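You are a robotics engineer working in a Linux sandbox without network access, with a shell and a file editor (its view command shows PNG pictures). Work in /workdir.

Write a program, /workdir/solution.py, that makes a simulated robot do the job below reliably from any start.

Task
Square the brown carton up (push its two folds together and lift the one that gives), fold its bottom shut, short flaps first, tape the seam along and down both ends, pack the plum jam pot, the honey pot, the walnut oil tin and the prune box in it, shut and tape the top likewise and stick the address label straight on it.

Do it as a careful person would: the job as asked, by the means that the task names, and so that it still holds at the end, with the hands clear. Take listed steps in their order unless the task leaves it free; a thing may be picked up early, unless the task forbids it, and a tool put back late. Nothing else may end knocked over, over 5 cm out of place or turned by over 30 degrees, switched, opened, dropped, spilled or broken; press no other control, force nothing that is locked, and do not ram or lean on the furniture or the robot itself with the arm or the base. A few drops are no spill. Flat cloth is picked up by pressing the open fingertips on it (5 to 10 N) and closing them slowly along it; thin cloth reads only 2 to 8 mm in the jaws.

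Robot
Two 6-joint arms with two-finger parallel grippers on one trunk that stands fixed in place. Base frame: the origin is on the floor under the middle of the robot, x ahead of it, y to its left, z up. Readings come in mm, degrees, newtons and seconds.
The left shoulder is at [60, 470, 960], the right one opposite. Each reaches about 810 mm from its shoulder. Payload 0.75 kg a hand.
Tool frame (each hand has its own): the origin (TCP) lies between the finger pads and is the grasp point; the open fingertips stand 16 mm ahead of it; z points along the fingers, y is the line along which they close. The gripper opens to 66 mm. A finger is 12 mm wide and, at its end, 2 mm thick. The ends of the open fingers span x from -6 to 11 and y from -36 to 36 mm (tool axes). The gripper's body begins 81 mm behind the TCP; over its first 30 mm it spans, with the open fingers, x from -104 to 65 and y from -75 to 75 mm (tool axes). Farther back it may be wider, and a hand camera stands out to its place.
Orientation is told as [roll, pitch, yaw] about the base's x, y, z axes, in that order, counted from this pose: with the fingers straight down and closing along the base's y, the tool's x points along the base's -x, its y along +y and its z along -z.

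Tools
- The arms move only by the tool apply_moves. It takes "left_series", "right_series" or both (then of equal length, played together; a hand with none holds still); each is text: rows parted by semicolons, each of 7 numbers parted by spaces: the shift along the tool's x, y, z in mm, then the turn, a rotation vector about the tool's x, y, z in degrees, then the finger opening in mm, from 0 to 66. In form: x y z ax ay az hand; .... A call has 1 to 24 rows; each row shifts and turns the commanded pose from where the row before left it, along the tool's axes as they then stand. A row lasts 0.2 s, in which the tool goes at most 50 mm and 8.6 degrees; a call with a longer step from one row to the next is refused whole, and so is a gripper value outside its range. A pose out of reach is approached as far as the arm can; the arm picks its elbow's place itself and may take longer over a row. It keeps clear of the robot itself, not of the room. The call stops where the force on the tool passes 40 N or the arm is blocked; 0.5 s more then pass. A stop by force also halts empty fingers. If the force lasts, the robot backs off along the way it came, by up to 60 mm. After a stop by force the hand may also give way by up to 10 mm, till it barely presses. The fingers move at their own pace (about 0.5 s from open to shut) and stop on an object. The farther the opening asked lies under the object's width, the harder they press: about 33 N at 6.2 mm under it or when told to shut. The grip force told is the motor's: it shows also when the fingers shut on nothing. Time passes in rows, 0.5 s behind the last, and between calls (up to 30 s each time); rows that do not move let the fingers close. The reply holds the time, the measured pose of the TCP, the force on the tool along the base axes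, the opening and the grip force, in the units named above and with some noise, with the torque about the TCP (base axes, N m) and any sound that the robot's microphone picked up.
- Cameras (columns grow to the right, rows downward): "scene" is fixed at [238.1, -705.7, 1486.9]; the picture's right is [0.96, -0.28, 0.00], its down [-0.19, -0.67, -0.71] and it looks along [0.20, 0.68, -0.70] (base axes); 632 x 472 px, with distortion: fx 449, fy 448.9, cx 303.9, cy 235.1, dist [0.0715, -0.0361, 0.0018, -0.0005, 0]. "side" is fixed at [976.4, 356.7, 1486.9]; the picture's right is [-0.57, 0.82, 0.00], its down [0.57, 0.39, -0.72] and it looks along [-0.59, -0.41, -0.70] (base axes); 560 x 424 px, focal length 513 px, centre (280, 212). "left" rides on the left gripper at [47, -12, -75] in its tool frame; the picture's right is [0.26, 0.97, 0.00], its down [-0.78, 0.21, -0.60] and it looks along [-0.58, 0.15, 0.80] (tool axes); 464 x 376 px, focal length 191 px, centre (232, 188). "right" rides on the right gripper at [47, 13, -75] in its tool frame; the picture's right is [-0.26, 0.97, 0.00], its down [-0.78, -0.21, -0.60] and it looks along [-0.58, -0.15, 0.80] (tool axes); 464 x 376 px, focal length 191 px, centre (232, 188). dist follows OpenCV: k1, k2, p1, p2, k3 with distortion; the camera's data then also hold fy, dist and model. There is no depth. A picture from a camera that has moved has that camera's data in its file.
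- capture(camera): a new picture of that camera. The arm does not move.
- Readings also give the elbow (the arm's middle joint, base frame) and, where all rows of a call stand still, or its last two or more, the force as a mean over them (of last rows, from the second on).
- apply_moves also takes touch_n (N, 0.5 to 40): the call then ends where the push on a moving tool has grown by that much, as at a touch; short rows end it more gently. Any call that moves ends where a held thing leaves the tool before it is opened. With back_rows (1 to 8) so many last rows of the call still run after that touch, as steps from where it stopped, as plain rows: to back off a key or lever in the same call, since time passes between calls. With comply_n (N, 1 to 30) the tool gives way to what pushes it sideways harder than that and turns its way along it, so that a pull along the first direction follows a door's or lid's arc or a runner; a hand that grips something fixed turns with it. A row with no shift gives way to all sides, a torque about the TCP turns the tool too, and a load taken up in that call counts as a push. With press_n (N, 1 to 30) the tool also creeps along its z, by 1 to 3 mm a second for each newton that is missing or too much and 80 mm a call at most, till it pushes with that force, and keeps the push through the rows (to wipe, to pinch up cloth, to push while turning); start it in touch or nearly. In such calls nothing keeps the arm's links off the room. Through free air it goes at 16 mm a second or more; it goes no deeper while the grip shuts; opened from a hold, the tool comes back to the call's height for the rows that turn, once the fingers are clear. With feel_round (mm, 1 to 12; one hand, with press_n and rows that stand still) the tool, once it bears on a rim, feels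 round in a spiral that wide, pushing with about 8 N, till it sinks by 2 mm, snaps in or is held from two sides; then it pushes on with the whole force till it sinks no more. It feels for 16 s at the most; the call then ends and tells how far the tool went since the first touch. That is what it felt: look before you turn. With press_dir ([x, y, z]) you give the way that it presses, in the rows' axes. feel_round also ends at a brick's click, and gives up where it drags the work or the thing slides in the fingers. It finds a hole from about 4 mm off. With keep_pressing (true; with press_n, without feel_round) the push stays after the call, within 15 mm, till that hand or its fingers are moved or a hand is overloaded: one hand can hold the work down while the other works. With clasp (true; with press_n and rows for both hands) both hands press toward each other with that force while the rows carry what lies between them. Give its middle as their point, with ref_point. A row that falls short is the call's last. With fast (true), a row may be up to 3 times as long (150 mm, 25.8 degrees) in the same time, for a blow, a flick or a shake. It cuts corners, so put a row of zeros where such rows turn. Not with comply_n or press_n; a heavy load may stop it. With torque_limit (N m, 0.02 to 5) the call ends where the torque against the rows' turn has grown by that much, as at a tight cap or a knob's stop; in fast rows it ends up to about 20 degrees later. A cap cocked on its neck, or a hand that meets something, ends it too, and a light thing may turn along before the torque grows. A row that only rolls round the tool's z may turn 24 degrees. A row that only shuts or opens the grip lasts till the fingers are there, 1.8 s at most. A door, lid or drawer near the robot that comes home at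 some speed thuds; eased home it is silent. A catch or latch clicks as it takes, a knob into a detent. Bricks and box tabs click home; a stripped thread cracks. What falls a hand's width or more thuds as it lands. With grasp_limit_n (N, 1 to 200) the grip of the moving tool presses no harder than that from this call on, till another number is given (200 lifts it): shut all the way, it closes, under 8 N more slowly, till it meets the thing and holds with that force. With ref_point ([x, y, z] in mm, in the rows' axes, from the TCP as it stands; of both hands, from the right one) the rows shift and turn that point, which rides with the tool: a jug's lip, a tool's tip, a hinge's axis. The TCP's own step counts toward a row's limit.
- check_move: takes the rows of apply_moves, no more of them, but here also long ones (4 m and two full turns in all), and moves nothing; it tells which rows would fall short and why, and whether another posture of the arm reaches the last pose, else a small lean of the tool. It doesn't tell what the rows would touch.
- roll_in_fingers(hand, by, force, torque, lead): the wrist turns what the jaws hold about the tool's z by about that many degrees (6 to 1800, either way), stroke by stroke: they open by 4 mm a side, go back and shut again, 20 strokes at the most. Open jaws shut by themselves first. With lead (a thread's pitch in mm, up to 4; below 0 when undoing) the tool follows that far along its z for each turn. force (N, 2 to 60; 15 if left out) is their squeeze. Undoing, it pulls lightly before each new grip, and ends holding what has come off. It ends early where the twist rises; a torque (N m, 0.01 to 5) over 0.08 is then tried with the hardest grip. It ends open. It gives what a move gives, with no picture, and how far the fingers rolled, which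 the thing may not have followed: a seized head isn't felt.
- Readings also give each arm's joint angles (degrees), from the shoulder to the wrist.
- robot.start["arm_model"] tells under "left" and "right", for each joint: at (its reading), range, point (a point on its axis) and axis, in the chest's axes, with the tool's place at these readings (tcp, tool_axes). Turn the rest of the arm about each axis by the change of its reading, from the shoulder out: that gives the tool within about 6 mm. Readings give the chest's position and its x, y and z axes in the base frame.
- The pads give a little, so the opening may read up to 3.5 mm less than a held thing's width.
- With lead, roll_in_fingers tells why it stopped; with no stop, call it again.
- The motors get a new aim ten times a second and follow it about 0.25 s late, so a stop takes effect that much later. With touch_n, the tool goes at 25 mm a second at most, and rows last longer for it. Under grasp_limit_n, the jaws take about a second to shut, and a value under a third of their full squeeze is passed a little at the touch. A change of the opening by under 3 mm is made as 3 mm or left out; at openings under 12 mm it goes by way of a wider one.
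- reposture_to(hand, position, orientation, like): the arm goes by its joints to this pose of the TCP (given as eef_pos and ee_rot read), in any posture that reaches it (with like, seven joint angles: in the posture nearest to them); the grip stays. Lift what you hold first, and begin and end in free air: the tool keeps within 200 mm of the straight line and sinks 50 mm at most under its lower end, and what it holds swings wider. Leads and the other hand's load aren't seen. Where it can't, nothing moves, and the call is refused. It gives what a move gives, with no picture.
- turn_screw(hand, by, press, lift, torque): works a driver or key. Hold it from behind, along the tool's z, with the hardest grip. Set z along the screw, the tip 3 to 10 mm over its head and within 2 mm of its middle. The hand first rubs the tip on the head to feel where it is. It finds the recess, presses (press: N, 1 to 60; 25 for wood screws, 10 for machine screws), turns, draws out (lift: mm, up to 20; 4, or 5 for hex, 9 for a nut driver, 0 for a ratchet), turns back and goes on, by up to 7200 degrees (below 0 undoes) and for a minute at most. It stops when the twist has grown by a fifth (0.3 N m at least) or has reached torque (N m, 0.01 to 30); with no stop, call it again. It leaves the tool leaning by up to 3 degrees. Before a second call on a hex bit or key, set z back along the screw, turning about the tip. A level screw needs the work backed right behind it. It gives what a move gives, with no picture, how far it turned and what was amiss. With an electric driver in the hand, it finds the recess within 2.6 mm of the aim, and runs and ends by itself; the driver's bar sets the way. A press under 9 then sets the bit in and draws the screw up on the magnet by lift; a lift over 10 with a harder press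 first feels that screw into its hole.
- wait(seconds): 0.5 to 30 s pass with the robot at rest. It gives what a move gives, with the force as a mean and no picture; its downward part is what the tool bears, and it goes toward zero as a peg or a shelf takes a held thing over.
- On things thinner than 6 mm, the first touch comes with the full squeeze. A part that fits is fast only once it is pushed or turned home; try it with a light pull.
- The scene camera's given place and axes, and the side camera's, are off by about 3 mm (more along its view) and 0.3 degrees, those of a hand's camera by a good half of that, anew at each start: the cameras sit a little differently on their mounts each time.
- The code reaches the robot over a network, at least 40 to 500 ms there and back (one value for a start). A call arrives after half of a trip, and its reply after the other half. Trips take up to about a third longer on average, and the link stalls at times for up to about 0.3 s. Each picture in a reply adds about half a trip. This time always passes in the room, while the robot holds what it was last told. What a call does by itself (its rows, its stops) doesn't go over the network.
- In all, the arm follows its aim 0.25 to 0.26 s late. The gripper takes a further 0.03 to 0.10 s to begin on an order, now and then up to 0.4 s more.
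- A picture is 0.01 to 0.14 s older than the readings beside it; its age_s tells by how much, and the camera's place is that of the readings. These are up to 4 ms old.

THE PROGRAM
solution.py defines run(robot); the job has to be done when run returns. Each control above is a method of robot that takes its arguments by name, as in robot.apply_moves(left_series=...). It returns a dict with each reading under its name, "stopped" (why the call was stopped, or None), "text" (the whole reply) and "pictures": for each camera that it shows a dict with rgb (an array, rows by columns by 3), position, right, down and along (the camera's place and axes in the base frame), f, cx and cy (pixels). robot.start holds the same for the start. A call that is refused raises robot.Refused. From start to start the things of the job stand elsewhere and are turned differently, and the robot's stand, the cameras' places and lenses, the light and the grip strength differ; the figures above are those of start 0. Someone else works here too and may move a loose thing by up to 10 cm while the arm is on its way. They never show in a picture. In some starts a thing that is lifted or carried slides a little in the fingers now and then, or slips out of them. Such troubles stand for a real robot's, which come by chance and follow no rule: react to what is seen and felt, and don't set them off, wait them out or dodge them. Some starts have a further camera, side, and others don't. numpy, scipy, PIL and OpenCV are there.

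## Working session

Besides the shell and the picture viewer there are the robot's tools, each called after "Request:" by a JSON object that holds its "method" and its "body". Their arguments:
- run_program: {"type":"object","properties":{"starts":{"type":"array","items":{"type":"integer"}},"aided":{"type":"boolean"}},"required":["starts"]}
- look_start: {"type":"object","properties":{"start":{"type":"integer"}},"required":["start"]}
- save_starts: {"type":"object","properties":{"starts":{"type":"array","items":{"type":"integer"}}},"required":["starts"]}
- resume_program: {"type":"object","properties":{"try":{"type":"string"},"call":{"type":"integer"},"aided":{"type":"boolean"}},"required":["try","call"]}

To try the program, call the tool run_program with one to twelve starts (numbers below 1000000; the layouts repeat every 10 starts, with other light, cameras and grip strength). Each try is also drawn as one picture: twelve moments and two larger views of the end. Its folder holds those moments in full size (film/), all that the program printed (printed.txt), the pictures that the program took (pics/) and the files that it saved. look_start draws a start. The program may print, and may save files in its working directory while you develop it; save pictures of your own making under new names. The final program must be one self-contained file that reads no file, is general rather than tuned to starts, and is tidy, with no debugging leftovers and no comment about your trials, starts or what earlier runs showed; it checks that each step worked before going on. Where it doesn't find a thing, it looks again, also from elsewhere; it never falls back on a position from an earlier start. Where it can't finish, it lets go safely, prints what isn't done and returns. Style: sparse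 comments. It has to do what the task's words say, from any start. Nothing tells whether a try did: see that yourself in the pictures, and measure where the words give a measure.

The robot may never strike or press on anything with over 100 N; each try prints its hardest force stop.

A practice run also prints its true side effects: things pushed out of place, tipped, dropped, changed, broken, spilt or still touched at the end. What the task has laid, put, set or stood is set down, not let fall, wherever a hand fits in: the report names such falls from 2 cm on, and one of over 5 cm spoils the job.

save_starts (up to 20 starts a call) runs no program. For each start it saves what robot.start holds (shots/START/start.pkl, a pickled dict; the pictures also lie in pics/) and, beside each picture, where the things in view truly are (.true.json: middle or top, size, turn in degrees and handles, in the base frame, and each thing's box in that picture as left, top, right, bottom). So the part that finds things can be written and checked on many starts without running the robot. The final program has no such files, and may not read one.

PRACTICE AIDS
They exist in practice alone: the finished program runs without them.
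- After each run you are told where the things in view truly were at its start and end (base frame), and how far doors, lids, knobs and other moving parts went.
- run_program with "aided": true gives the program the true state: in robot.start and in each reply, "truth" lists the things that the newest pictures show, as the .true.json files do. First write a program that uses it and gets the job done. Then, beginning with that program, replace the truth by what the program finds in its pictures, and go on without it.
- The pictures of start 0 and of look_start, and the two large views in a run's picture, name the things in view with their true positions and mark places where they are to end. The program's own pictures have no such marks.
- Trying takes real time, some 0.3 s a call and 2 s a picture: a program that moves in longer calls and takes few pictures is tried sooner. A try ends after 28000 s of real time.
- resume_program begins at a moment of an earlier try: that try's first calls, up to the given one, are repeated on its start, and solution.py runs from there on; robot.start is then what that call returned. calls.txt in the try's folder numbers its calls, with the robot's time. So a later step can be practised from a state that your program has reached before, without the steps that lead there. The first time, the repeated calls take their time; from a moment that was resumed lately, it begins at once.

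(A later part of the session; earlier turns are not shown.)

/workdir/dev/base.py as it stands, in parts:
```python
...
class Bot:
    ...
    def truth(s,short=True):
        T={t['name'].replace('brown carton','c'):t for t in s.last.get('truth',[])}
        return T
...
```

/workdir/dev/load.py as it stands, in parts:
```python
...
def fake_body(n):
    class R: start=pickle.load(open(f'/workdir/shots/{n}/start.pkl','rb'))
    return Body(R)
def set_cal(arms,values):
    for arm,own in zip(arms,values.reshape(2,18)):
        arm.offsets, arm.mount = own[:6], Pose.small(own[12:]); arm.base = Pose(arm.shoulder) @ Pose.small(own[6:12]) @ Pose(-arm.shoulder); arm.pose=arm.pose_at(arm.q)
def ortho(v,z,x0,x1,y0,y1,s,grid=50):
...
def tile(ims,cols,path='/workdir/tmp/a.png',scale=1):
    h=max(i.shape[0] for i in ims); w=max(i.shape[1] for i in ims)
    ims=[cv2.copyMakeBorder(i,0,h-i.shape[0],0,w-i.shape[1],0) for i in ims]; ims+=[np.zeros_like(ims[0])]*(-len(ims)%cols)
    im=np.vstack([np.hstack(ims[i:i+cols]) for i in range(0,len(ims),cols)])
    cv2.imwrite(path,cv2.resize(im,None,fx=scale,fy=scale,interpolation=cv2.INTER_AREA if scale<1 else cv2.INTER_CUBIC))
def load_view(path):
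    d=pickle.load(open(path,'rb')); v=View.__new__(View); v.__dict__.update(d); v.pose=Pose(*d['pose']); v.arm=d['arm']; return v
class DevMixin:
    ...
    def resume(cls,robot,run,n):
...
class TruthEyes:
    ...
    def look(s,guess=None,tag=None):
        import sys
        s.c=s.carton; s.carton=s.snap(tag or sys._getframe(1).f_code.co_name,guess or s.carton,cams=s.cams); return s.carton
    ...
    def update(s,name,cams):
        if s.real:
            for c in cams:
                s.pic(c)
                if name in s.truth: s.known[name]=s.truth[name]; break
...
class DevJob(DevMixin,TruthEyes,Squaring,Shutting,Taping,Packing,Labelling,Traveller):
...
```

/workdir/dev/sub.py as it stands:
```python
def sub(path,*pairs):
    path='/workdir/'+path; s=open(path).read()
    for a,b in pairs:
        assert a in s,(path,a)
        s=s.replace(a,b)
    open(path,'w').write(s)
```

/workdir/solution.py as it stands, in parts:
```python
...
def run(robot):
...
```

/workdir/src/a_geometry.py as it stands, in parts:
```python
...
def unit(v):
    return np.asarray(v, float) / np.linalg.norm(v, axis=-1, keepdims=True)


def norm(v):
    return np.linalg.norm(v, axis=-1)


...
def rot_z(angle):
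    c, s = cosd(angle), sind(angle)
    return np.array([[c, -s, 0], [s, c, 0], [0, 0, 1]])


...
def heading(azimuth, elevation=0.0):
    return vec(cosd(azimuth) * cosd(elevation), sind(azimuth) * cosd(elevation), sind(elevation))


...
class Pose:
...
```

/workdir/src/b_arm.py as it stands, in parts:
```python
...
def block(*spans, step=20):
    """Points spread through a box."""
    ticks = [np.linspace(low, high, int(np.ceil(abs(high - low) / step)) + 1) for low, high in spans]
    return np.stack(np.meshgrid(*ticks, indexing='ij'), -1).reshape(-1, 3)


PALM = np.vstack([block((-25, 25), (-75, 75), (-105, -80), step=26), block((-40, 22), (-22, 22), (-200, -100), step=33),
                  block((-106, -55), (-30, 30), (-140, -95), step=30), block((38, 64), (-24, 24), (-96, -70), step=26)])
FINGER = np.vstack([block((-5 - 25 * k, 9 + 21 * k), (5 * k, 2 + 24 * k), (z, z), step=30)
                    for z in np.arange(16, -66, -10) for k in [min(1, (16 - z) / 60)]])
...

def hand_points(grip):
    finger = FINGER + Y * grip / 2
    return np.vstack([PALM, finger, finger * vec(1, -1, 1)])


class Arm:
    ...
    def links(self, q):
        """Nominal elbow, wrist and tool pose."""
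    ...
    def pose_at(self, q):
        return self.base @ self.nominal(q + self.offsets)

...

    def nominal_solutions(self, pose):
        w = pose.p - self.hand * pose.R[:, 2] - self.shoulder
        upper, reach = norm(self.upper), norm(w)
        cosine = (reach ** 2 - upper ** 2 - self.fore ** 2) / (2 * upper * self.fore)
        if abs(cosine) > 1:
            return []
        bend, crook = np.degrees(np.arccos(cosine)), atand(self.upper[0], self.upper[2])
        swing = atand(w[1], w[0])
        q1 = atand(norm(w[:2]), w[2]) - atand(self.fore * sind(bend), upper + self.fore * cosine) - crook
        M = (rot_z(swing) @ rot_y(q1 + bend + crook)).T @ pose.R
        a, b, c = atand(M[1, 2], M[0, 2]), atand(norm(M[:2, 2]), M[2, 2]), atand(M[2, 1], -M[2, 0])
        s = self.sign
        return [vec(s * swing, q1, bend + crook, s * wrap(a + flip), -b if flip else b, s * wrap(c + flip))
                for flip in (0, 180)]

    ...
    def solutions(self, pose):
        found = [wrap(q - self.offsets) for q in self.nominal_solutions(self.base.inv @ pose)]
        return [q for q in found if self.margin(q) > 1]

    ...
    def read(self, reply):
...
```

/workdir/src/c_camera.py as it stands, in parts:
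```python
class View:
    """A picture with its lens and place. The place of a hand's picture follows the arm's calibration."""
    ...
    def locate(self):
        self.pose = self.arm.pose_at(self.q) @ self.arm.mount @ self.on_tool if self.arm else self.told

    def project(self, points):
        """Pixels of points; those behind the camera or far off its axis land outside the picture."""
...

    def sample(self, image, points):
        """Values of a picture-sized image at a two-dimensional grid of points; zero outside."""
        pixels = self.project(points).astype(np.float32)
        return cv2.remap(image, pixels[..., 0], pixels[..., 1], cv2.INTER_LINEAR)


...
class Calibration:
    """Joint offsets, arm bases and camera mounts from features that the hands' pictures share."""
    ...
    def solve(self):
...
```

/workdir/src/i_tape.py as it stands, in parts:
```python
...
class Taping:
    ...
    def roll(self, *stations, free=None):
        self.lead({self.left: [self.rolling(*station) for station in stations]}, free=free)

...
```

View /workdir/tmp/a.png

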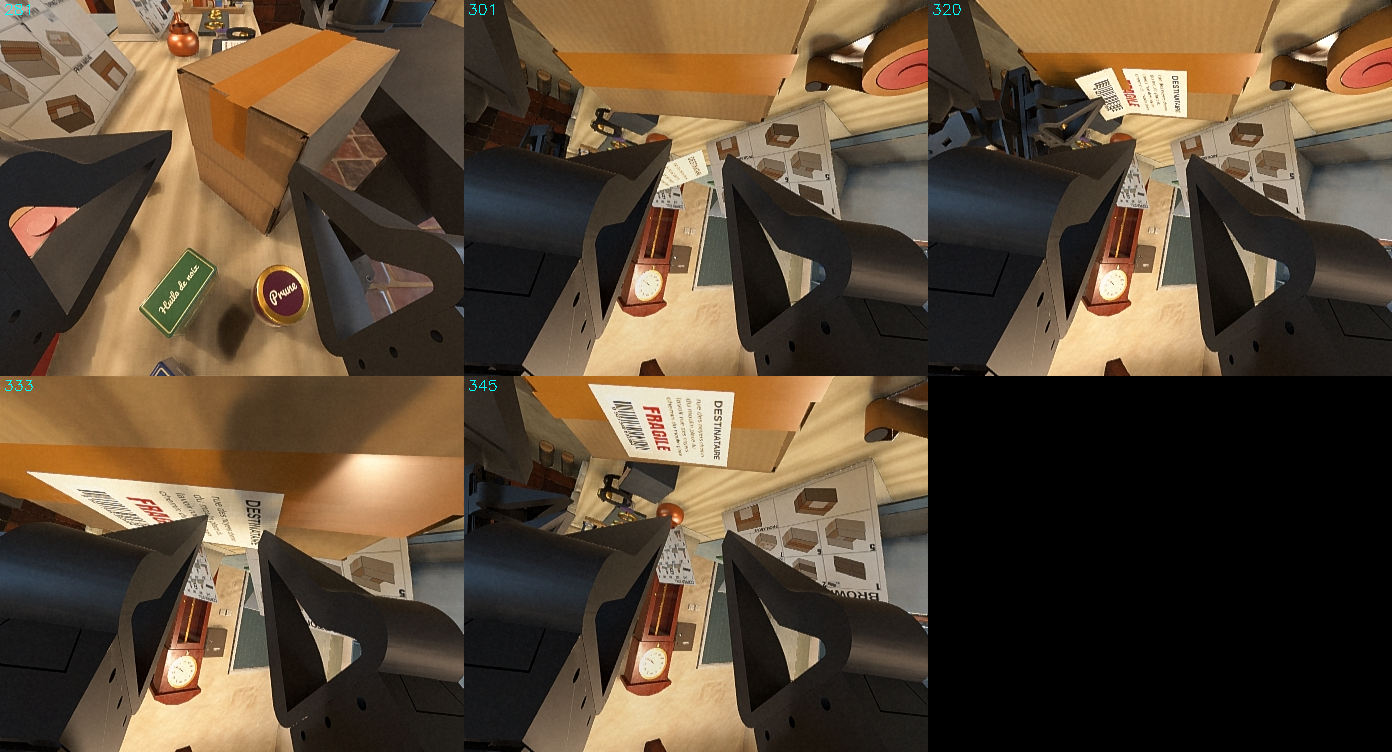

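```bash
cd /workdir
cat > tmp/t.py <<'E'
exec(open('/workdir/dev/load.py').read())
fs=[sorted(_g.glob('runs/076_start0/v*look.pkl'))[2],sorted(_g.glob('runs/076_start6/v*look.pkl'))[2],'runs/078_start3/v0281_peer.pkl','runs/078_start3/v0279_peer.pkl',sorted(_g.glob('runs/066_start3/v*.pkl'))[9],sorted(_g.glob('runs/076_start5/v*fix.pkl'))[0]]
ims=[]
for f in fs:
    v=load_view(f); im=v.rgb if v.arm else v.rgb[50:426,100:564]
    l=np.log(cv2.GaussianBlur(im.astype(np.float32),(0,0),0.8)+6)
    a=l[...,0]-l[...,1]; c=l[...,0]+l[...,2]-2*l[...,1]
    col=lambda x,lo,hi:cv2.applyColorMap((255*np.clip((x-lo)/(hi-lo),0,1)).astype(np.uint8),cv2.COLORMAP_TURBO)
    ims+=[im[:,:,::-1].copy(),col(a,0.0,0.7),col(c,-0.5,0.2)]
tile(ims,6,scale=0.54)
E
python tmp/t.py
```

```text
(no output)
```

View /workdir/tmp/a.png

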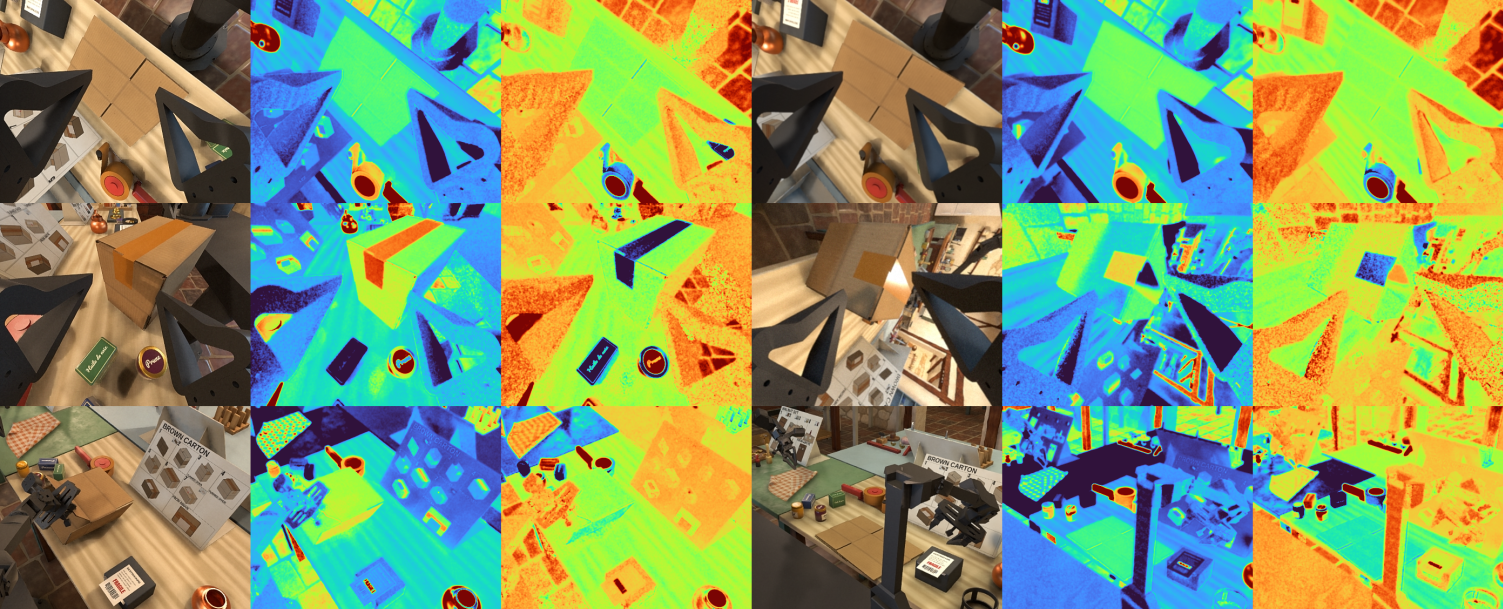

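```bash
cd /workdir; cat > tmp/t.py <<'E'
exec(open('/workdir/dev/load.py').read())
ims=[]
for n in (206,220,245,258):
    v=load_view(f'runs/075_start3/v{n:04d}.pkl'); ims.append(v.rgb[:,:,::-1].copy())
v=load_view(sorted(_g.glob('runs/076_start0/v*look.pkl'))[0]); ims.append(ortho(v,802,315,409,285,401,4,grid=0))
v=load_view(sorted(_g.glob('runs/076_start8/v*look.pkl'))[0]); ims.append(ortho(v,802,330,424,190,306,4,grid=0))
v=load_view(sorted(_g.glob('runs/076_start8/v*look.pkl'))[1]); a=ortho(v,795,620,770,20,370,4,grid=0)
tile(ims,3); b=cv2.imread('tmp/a.png'); a=cv2.resize(a,(b.shape[1],int(a.shape[0]*b.shape[1]/a.shape[1]))); cv2.imwrite('tmp/a.png',np.vstack([b,a]))
print(v.truth['red tape gun'])
E
python tmp/t.py
```

```text
{'name': 'red tape gun', 'centre': [703.0, 218.0, 769.0], 'size': [307.0, 125.0, 58.0], 'yaw': -93.0, 'tilt': 0, 'foot_top_z': [740.0, 798.0], 'handles': [[690.0, 312.0, 769.0]]}
```

View /workdir/tmp/a.png

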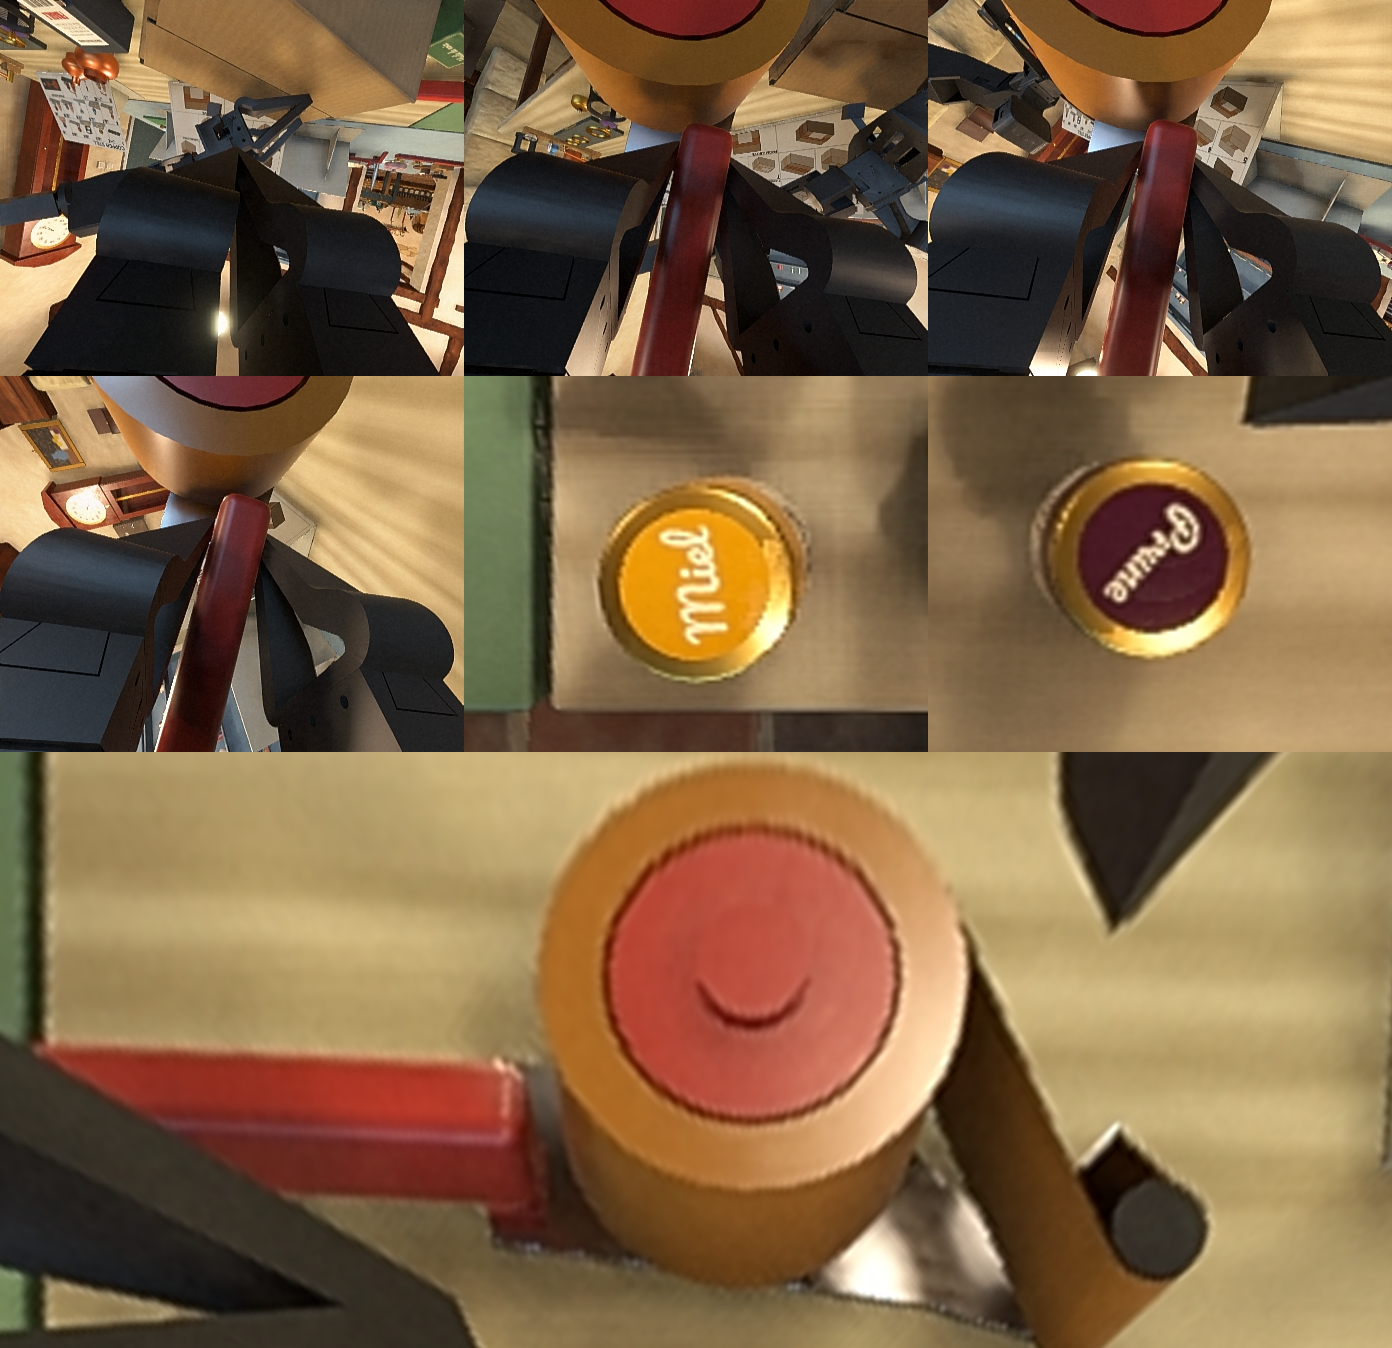

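```bash
cd /workdir; cat >> dev/load.py <<'E'
def load_survey(run):
    """body with calibration, live views, merged truth"""
    n=int(run.split('start')[1]); b=fake_body(n if n<20 else 0); vs=[]; T={}
    set_cal(b.arms,pickle.load(open(f'/workdir/runs/{run}/cal.pkl','rb')))
    for p in sorted(_g.glob(f'/workdir/runs/{run}/v*.pkl')):
        d=pickle.load(open(p,'rb')); v=View.__new__(View); v.rgb,v.lens,v.dist=d['rgb'],d['lens'],d['dist']; v.arm={'left':b.left,'right':b.right}.get(d['arm']); v.tag=p[:-4].split('_')[-1]; v.truth=d['truth']
        v.name=d['arm'] or ('scene' if v.rgb.shape[1]>600 else 'side'); v.qs=d['qs']; v.widths=[t[2] for t in d['tools']]
        if v.arm: v.q=d['q']; v.on_tool=Pose(*d['on_tool'])
        else: v.told=Pose(*d['pose'])
        v.locate(); vs.append(v); T.update(d['truth'])
    return b,vs,T
E
cat > tmp/t.py <<'E'
exec(open('/workdir/dev/load.py').read())
np.set_printoptions(precision=2)
for n in (0,2,5,6,7,8):
    b,vs,T=load_survey(f'076_start{n}')
    fr=lambda t,z:Pose((*t['centre'][:2],z),rot_z(t['yaw']+90))
    disc=np.array([r*heading(a) for r in (5,10,14) for a in range(0,360,20)])
    R={'carton':fr(T['c'],750)@block((-70,70),(-200,80),(0,0),step=12),'table':block((400,600),(-290,-265),(740,740),step=8),'jam':fr(T['plum jam pot'],802)@disc,'honey':fr(T['honey pot'],802)@disc,
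       'tin':fr(T['walnut oil tin'],800)@block((-28,28),(-13,13),(0,0),step=4),'box':fr(T['prune box'],780)@block((-33,33),(-15,15),(0,0),step=4),'label':fr(T['address label'],815)@block((-50,50),(-33,33),(0,0),step=6),
       'handle':Pose(T['red tape gun']['handles'][0],rot_z(T['red tape gun']['yaw']))@block((-45,45),(-4,4),(20,20),step=4)}
    for cam in ('left','right','scene','side'):
        row=[]
        for k,P in R.items():
            o=[]
            for v in vs:
                if v.name!=cam: continue
                c=v.sample(v.rgb,P[None])[0].astype(float); ok=c.max(1)>45
                uv=v.project(P)
                if v.arm: ok&=(uv[:,1]<135)
                if ok.mean()<0.7: continue
                l=np.log(c[ok]+8); o.append([np.median(l[:,0]-l[:,1]),np.median(l[:,1]-l[:,2])])
            row.append(f'{k[:4]} '+(('%5.2f %5.2f'%tuple(np.median(o,0))+(f'~{np.std(o,0)[0]:.2f}' if k in('carton','table') else '')) if o else ' '*(16 if k in('carton','table') else 11)))
        print(n,f'{cam:5s}','|'.join(row))
E
python tmp/t.py
```

```text
0 left  cart  0.25  0.48~0.00|tabl  0.16  0.29~0.01|jam  0.67 -0.08|hone  0.40  1.35|tin -0.35  0.50|box -0.16 -0.30|labe  0.01  0.06|hand  0.56  0.28
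0 right cart  0.35  0.48~0.00|tabl  0.22  0.33~0.00|jam  0.68  0.02|hone  0.39  0.88|tin -0.21  0.54|box  0.02 -0.16|labe  0.12  0.13|hand  0.73  0.26
0 scene cart  0.29  0.45~0.00|tabl  0.13  0.19~0.00|jam  0.49  0.35|hone  0.37  1.14|tin -0.15  0.47|box -0.05 -0.17|labe  0.07  0.13|hand  0.90  0.15
0 side  cart  0.22  0.44~0.00|tabl  0.09  0.28~0.00|jam  0.24  0.03|hone  0.27  0.99|tin -0.31  0.39|box -0.26 -0.37|labe  0.00  0.04|hand            
2 left  cart  0.41  0.52~0.00|tabl  0.26  0.36~0.00|jam  0.95 -0.13|hone  0.52  1.85|tin -0.17  0.56|box  0.14  0.01|labe  0.14  0.18|hand  1.12  0.29
2 right cart  0.31  0.50~0.00|tabl  0.17  0.36~0.00|jam  0.33  0.18|hone  0.38  1.11|tin -0.16  0.49|box  0.03  0.00|labe  0.08  0.18|hand  0.71  0.20
2 scene cart  0.34  0.49~0.00|tabl                 |jam  0.45  0.12|hone  0.40  1.08|tin -0.17  0.50|box  0.01 -0.12|labe            |hand  0.72  0.20
2 side  cart  0.31  0.49~0.00|tabl  0.17  0.35~0.00|jam  0.64  0.10|hone  0.10  0.18|tin -0.22  0.49|box -0.17 -0.31|labe  0.08  0.16|hand  1.05  0.25
5 left  cart  0.39  0.50~0.00|tabl  0.26  0.35~0.00|jam  0.89  0.11|hone  0.51  1.49|tin -0.14  0.52|box  0.03 -0.22|labe  0.08  0.14|hand  0.28  0.35
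5 right cart  0.32  0.45~0.00|tabl  0.18  0.30~0.00|jam  0.64  0.01|hone  0.41  1.15|tin -0.19  0.44|box  0.00 -0.11|labe            |hand  0.18  0.28
5 scene cart  0.27  0.52~0.00|tabl  0.05  0.13~0.00|jam  0.43  0.13|hone  0.20  0.33|tin -0.15  0.47|box  0.03 -0.04|labe  0.03  0.11|hand  0.78  0.28
5 side  cart  0.34  0.45~0.00|tabl  0.07  0.08~0.00|jam  0.45  0.32|hone  0.32  0.52|tin -0.06  0.41|box  0.04 -0.07|labe  0.01  0.06|hand  0.47  0.28
6 left  cart  0.25  0.47~0.00|tabl  0.17  0.32~0.00|jam  0.48  0.10|hone  0.40  1.31|tin -0.30  0.50|box  0.03 -0.07|labe  0.04  0.12|hand  0.18  0.31
6 right cart  0.33  0.50~0.00|tabl  0.19  0.36~0.00|jam  0.49  0.22|hone  0.42  1.18|tin -0.12  0.45|box  0.02 -0.03|labe            |hand  0.22  0.36
6 scene cart  0.33  0.45~0.01|tabl  0.17  0.24~0.02|jam  0.49  0.49|hone  0.43  1.24|tin -0.18  0.45|box -0.03 -0.24|labe  0.06  0.13|hand  0.82  0.15
6 side  cart  0.29  0.49~0.00|tabl  0.14  0.32~0.00|jam  0.37  0.15|hone  0.35  0.93|tin -0.22  0.52|box -0.05 -0.10|labe  0.08  0.16|hand  0.99  0.28
7 left  cart  0.31  0.48~0.00|tabl  0.22  0.38~0.04|jam  0.75 -0.04|hone  0.41  1.40|tin -0.33  0.51|box -0.03 -0.18|labe  0.09  0.14|hand  1.01  0.25
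7 right cart  0.38  0.53~0.00|tabl  0.25  0.39~0.00|jam  0.97 -0.09|hone  0.41  0.90|tin -0.11  0.52|box  0.05 -0.03|labe            |hand  0.90  0.22
7 scene cart  0.34  0.48~0.00|tabl  0.19  0.25~0.00|jam  0.70  0.08|hone  0.43  1.21|tin -0.16  0.46|box  0.08  0.00|labe            |hand  0.79  0.18
7 side  cart  0.32  0.47~0.00|tabl  0.22  0.38~0.00|jam -0.01 -0.01|hone  0.19  0.32|tin  0.03  0.27|box  0.04 -0.08|labe  0.10  0.14|hand  0.74  0.21
8 left  cart  0.26  0.53~0.00|tabl  0.19  0.34~0.02|jam  0.77 -0.04|hone  0.42  1.51|tin -0.28  0.48|box -0.01 -0.16|labe  0.11  0.16|hand  1.04  0.25
8 right cart  0.34  0.50~0.00|tabl  0.17  0.37~0.03|jam  0.92 -0.06|hone  0.41  1.14|tin -0.14  0.47|box  0.03 -0.13|labe            |hand  0.85  0.20
8 scene cart  0.33  0.48~0.01|tabl  0.20  0.35~0.00|jam  0.69  0.07|hone  0.41  1.21|tin -0.22  0.51|box -0.01 -0.16|labe  0.12  0.17|hand  0.56  0.21
8 side  cart  0.33  0.50~0.00|tabl  0.19  0.35~0.00|jam  0.72  0.05|hone  0.42  1.16|tin -0.22  0.52|box -0.14 -0.29|labe  0.12  0.18|hand  1.16  0.29
```

```bash
cd /workdir; python - <<'E'
exec(open('/workdir/dev/sub.py').read())
sub('src/b_arm.py',
('''PALM = np.vstack([block((-25, 25), (-75, 75), (-105, -80), step=26), block((-40, 22), (-22, 22), (-200, -100), step=33),
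                  block((-106, -55), (-30, 30), (-140, -95), step=30), block((38, 64), (-24, 24), (-96, -70), step=26)])
''','''PALM = [block((-25, 25), (-75, 75), (-105, -80), step=26), block((-40, 22), (-22, 22), (-200, -100), step=33),
        block((-106, -55), (-30, 30), (-140, -95), step=30), block((38, 64), (-24, 24), (-96, -70), step=26)]
'''),
('''def hand_points(grip):
    finger = FINGER + Y * grip / 2
    return np.vstack([PALM, finger, finger * vec(1, -1, 1)])
''','''def fingers(grip):
    return [(FINGER + Y * grip / 2) * vec(1, side, 1) for side in (1, -1)]


def hand_points(grip):
    return np.vstack(PALM + fingers(grip))
'''))
sub('src/c_camera.py',
('''    def sample(self, image, points):''','''    def blot_out(self, bodies):
        """Marks the pixels that these convex clouds of points cover as not to be used."""
        free = np.full(self.rgb.shape[:2], 255, np.uint8)
        for points in bodies:
            local = self.pose.inv @ points
            if local[:, 2].max() > 10:
                pixels = local[:, :2] / np.maximum(local[:, 2:], 5) * self.lens[0, 0] + self.lens[:2, 2]
                cv2.fillConvexPoly(free, cv2.convexHull(pixels.astype(np.int32)), 0)
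        self.image = np.dstack([cv2.GaussianBlur(self.rgb, (0, 0), 0.6), cv2.erode(free, np.ones((7, 7)))])

    def sample(self, image, points):'''))
sub('src/b_arm.py',
('''    def nominal_solutions(self, pose):''','''    def bodies(self, hand_only=False):
        """Convex parts of the arm as it stands."""
        parts = [self.pose @ part for part in fingers(self.width)]
        if hand_only:
            return parts
        joints = self.base @ np.array([self.shoulder, *self.links(self.q + self.offsets)[:2]])
        ball = 38 * unit(block((-1, 1), (-1, 1), (-1, 1), step=0.7))
        return parts + [self.pose @ part for part in PALM] + [np.vstack([a + ball, b + ball]) for a, b in zip(joints, joints[1:])]

    def nominal_solutions(self, pose):'''))
E
cat > src/c_edges.py <<'E'
def ramp(value, low, high):
    return np.clip((value - low) / (high - low), 0, 1)


def tones(rgb):
    """Logarithms of brightness, red over green and green over blue."""
    red, green, blue = np.moveaxis(np.log(rgb[..., :3] + 12.0), -1, 0)
    return green, red - green, green - blue


# How much a colour looks like that of a thing, from its tones.
COLOURS = {'card': lambda light, red, yellow: ramp(red, 0.13, 0.24) * ramp(yellow, 0.25, 0.38) * ramp(red - yellow, 0.2, 0.05),
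           'plum': lambda light, red, yellow: ramp(red - yellow, 0.1, 0.4) * ramp(yellow, 0.3, 0.1) * ramp(light, 4.7, 4.2),
           'honey': lambda light, red, yellow: ramp(yellow - red, 0.45, 0.8) * ramp(red, 0.1, 0.25),
           'green': lambda light, red, yellow: ramp(red, -0.02, -0.14) * ramp(yellow, 0.25, 0.4),
           'blue': lambda light, red, yellow: ramp(yellow, 0.02, -0.15) * ramp(red, 0.25, 0.1),
           'red': lambda light, red, yellow: ramp(red - yellow, 0.15, 0.4) * ramp(red, 0.3, 0.5),
           'white': lambda light, red, yellow: ramp(light, 4.5, 4.9) * ramp(yellow, 0.32, 0.22) * ramp(red, 0.3, 0.2),
           'any': lambda light, red, yellow: np.ones_like(light)}


def outline(corners, step=18):
    """Pieces of a convex polygon's border: middle, half length and the way to its inside."""
    pieces = []
    for a, b in zip(corners, np.roll(corners, -1, 0)):
        count = int(np.ceil(norm(b - a) / step))
        inward = np.mean(corners, 0) - a
        inward = unit(inward - unit(b - a) * (inward @ unit(b - a)))
        pieces += [(a + (b - a) * (k + 0.5) / count, (b - a) / count / 2, inward) for k in range(count)]
    return np.array(pieces)


def rectangle(length, width, centre=0 * Z, step=18):
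    return outline(centre + vec((1, 1, 0), (-1, 1, 0), (-1, -1, 0), (1, -1, 0)) * (length / 2, width / 2, 0), step)


def circle(radius, centre=0 * Z, count=24):
    return outline(np.array([centre + radius * heading(angle) for angle in np.arange(count) * 360 / count]), radius)


def placed(pose, edges):
    return edges @ pose.R.T + vec(1, 0, 0)[:, None] * pose.p


def hidden(points, eye, boxes):
    """Which of the points lie behind one of the boxes."""
    covered = np.zeros(len(points), bool)
    for frame, half in boxes:
        origin, ends = frame.inv @ eye, frame.inv @ (points + 4 * unit(eye - points))
        crossings = (vec(-1, 1)[:, None, None] * (half - 1) - origin) / (ends - origin + 1e-9)
        covered |= np.maximum(crossings.min(0).max(1), 0) < np.minimum(crossings.max(0).min(1), 1)
    return covered


def probe(view, edges, boxes, colour, reach):
    """Looks across the edges that are in sight for steps in colour.

    Gives their indices, the direction across each, the size of a pixel there, the offsets tried and the evidence at these."""
    middle, along, inward = edges.transpose(1, 0, 2)
    ray = middle - view.pose.p
    across, pixel = np.cross(unit(ray), along), np.abs(ray @ view.pose.R[:, 2]) / view.lens[0, 0]
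    seen = (norm(across) > pixel) & (view.sample(view.image, middle[None])[0, :, 3] > 0)
    seen[seen] = ~hidden(middle[seen], view.pose.p, boxes)
    if not seen.any():
        return None
    across = unit(across[seen] * np.copysign(1, (across * inward).sum(1))[seen, None])
    middle, along, pixel = middle[seen], along[seen], pixel[seen]
    step = np.maximum(reach / 24, 0.45 * pixel)
    offsets, gap = step[:, None] * np.arange(-24, 25), np.maximum(1.2 * pixel, step)[:, None]
    sides = []
    for shift in (offsets + gap, offsets - gap, offsets + 2.2 * gap):
        line = middle[:, None] + shift[..., None] * across[:, None]
        sides.append(np.mean([view.sample(view.image, line + share * along[:, None]) for share in (-0.75, -0.25, 0.25, 0.75)], 0))
    contrast = sum((gain * (inner - outer)) ** 2 for gain, inner, outer in zip((5, 18, 10), tones(sides[0]), tones(sides[1])))
    peak = contrast >= ndimage.maximum_filter1d(contrast, 3, axis=1)
    evidence = peak * contrast / (contrast + 1) * (0.15 + 0.85 * COLOURS[colour](*tones(sides[2])))
    usable = np.minimum(sides[0][..., 3], sides[1][..., 3]) > 250
    return np.flatnonzero(seen), across, pixel, offsets, np.where(usable, evidence, 0), usable


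class Match:
    """Fits a shape to the edges in pictures. shape(values) gives its edges and its boxes; values start from zero."""

    def __init__(self, views, shape, spread, colour='any'):
        self.views, self.shape, self.spread, self.colour = views, shape, np.array(spread, float), colour
        self.centre = self.values = np.zeros(len(spread))
        self.random = np.random.default_rng(0)
        self.quality, self.support, self.doubt = 0.0, 0.0, self.spread

    def measure(self, reach):
        edges, boxes = self.shape(self.values)
        slopes = np.stack([(self.shape(self.values + 0.1 * step)[0] - edges)[:, 0] / 0.1 for step in np.eye(len(self.values))], -1)
        found = [each for view in self.views for each in [probe(view, edges, boxes, self.colour, reach)] if each]
        if not found:
            return False
        index, across, self.pixel, self.offsets, self.evidence, self.usable = map(np.concatenate, zip(*found))
        self.slopes = np.einsum('ni,nik->nk', across, slopes[index])
        return True

    def search(self, reach, blur, share=1.0):
        """Takes the best of many random changes. Returns its score."""
        if not self.measure(reach):
            return 0.0
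        width = (blur + self.pixel)[:, None, None]
        nearness = np.maximum(1 - ((self.offsets[:, :, None] - self.offsets[:, None]) / width) ** 2, 0)
        scores = np.where(self.usable, (self.evidence[:, None] * nearness).max(2), 0.3)
        scores[:, [0, -1]] = 0.15
        step, rows, best = self.offsets[:, 25], np.arange(len(scores)), np.zeros(len(self.values))
        for stage in range(8):
            changed = self.random.random((500, len(best))) < (np.arange(len(best)) < 3 if stage < 2 else 0.35)
            tries = best + changed * self.random.normal(size=changed.shape) * self.spread * share * (1.2 if stage < 4 else 0.4)
            tries[0] = best
            cells = np.clip(np.rint(tries @ self.slopes.T / step) + 24, 0, 48).astype(int)
            total = scores[rows, cells].sum(1) - 0.6 * (((self.values + tries - self.centre) / self.spread) ** 2).sum(1)
            best = tries[total.argmax()]
        self.values = self.values + best
        return total.max() - 0.3 * len(rows)

    def polish(self, blur):
        if not self.measure(6):
            return
        change = np.zeros(len(self.values))
        for width in np.linspace(2 * blur, blur, 5):
            misses = self.offsets - (self.slopes @ change)[:, None]
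            pulls = self.evidence ** 2 * np.exp(-0.5 * (misses / (width + 0.6 * self.pixel[:, None])) ** 2)
            trust = pulls.sum(1) / (pulls.sum(1) + 0.1)
            weights = trust / (1.5 + self.pixel) ** 2
            normal = (self.slopes.T * weights) @ self.slopes + np.diag(self.spread ** -2)
            wanted = (pulls * misses).sum(1) / (pulls.sum(1) + 1e-9)
            change += np.linalg.solve(normal, self.slopes.T @ (weights * wanted) - (self.values + change - self.centre) / self.spread ** 2)
        self.values, self.doubt = self.values + change, np.sqrt(np.linalg.inv(normal).diagonal())
        self.support = trust.sum()
        self.quality = self.support / (len(trust) + 3)

    def fit(self, starts=None):
        """Searches round each start, which sets the first values, and refines the most promising."""
        tried = []
        for start in [[]] if starts is None else starts:
            self.centre = self.values = np.r_[start, np.zeros(len(self.spread) - len(start))]
            tried.append((self.search(34, 5), self.centre, self.values))
        refined = []
        for _, self.centre, self.values in sorted(tried, key=lambda each: -each[0])[:3]:
            self.search(24, 4, 0.6)
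            refined.append((self.search(12, 2.5, 0.3), self.centre, self.values))
        _, self.centre, self.values = max(refined, key=lambda each: each[0])
        for blur in (1.2, 0.8):
            self.polish(blur)
        return self


def spots(views, colour, height, region, size, count=4):
    """Places on a level plane where the pictures agree on a patch of this colour and about this size."""
    grid = block(*region, (height, height), step=2)
    grid = grid.reshape(-1, (grid[:, 0] == grid[0, 0]).sum(), 3)
    votes, weights = 0.0, 0.05
    for view in views:
        seen, ray = view.sample(view.image, grid), grid - view.pose.p
        weight = (seen[..., 3] > 250) * (ray[..., 2] / norm(ray)) ** 2 * 250 / norm(ray)
        votes, weights = votes + weight * COLOURS[colour](*tones(seen)), weights + weight
    inner, outer = (ndimage.gaussian_filter(votes / weights, size * share / 2) for share in (0.3, 0.9))
    score = inner - outer
    peaks = np.argwhere((score == ndimage.maximum_filter(score, 15)) & (score > 0.06))
    return [grid[i, j] for i, j in sorted(peaks, key=lambda peak: -score[tuple(peak)])[:count]]
E
cat > tmp/t.py <<'E'
exec(open('/workdir/dev/load.py').read())
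b,vs,T=load_survey('076_start0')
ims=[]
def prep(b,v):
    for a,q,w in zip(b.arms,v.qs,v.widths): a.q=q; a.pose=a.pose_at(q); a.width=w
    v.blot_out([p for a in b.arms for p in a.bodies(a is v.arm)])
def show(v):
    im=v.rgb[:,:,::-1].copy(); cv2.drawContours(im,cv2.findContours(v.image[...,3],cv2.RETR_LIST,cv2.CHAIN_APPROX_NONE)[0],-1,(255,255,0)); return im[:376,:464] if v.arm else im[30:406,:464]
for k in (3,14,20,25): prep(b,vs[k]); ims.append(show(vs[k]))
b=DevJob.resume(None,'078_start3',302)
for f in ('078_start3/v0301','075_start3/v0206'):
    v=load_view(f'runs/{f}.pkl'); v.arm=b.left; v.widths=[t[2] for t in v.tools]; v.qs=[a.solutions(Pose(*t[:2]))[0] for a,t in zip(b.arms,v.tools)]; prep(b,v); ims.append(show(v))
tile(ims,3)
E
python tmp/t.py
```

```text
(no output)
```

View /workdir/tmp/a.png

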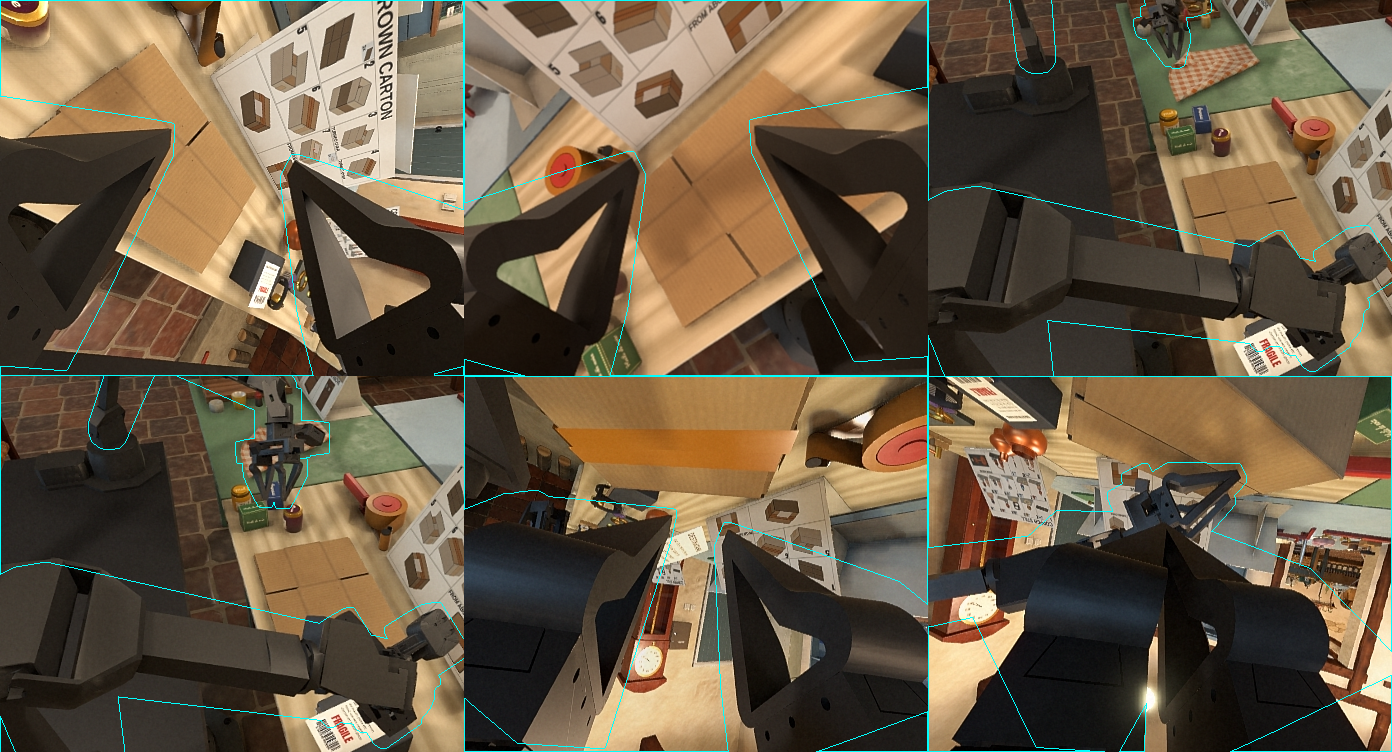

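```bash
cd /workdir; cat >> dev/load.py <<'E'
def prep(b,v):
    for a,q,w in zip(b.arms,v.qs,v.widths): a.q=q; a.pose=a.pose_at(q); a.width=w
    v.blot_out([p for a in b.arms for p in a.bodies(a is v.arm)])
def overlay(v,edges,boxes=(),scale=1):
    im=cv2.resize(v.rgb[:,:,::-1].copy(),None,fx=scale,fy=scale,interpolation=cv2.INTER_CUBIC); ok=~hidden(edges[:,0],v.pose.p,boxes)&(v.sample(v.image,edges[None,:,0])[0,:,3]>0)
    for m,t,_ in edges[ok]:
        a,c=((v.project(np.array([m-0.6*t,m+0.6*t]))+0.5)*scale-0.5)*16
        if min(a.min(),c.min())>-5000: cv2.line(im,tuple(a.astype(int)),tuple(c.astype(int)),(255,255,0),1,cv2.LINE_AA,4)
    return im
E
cat > tmp/t.py <<'E'
exec(open('/workdir/dev/load.py').read())
for n in (0,2,5,6,7,8):
    b,vs,T=load_survey(f'076_start{n}')
    c=Calibration(b.arms,[v for v in vs if v.tag=='cal']); c.solve(); P=c.points(); pickle.dump(P,open(f'tmp/pts{n}.pkl','wb'))
    m=(P[:,0]>300)&(P[:,0]<780)&(np.abs(P[:,1])<520); print(n,len(P),np.histogram(P[m,2],np.arange(726,764,2))[0])
    m&=np.abs(P[:,2]-745)<16
    im=np.zeros((500,1100,3),np.uint8); col=cv2.applyColorMap((np.clip((P[m,2]-730)/28,0,1)*255).astype(np.uint8)[:,None],cv2.COLORMAP_TURBO)[:,0]
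    for p,k in zip(P[m],col): cv2.circle(im,(int(550-p[1]),int(790-p[0])),4,k.tolist(),-1)
    cv2.imwrite(f'tmp/p{n}.png',im)
tile([cv2.imread(f'tmp/p{n}.png') for n in (0,2,5,6,7,8)],2,scale=0.55)
E
python tmp/t.py
```

```text
0 2113 [  2   5   4  13  17  38  47  33  34  29  56 159 243  80  44  22  12  11]
2 2088 [  2   2   5   6  12  11  27  43  43  37  33  51 143 218 199  97  44  39]
5 1769 [  3   4  13  10  26  39  49  40  31  24  39 109 124  67  37  11  10   8]
6 1495 [  7   8  17  25  47  48  46  38  42  33  93 152  67  17  11  11  12   8]
7 1705 [  3   1   1   5   5  18  35  53  54  23  26  41  95 122  43  30  26  12]
8 2274 [  4   0   7   6   6  18  22  49  49  43  33  43 109 108  89  43  45  43]
```

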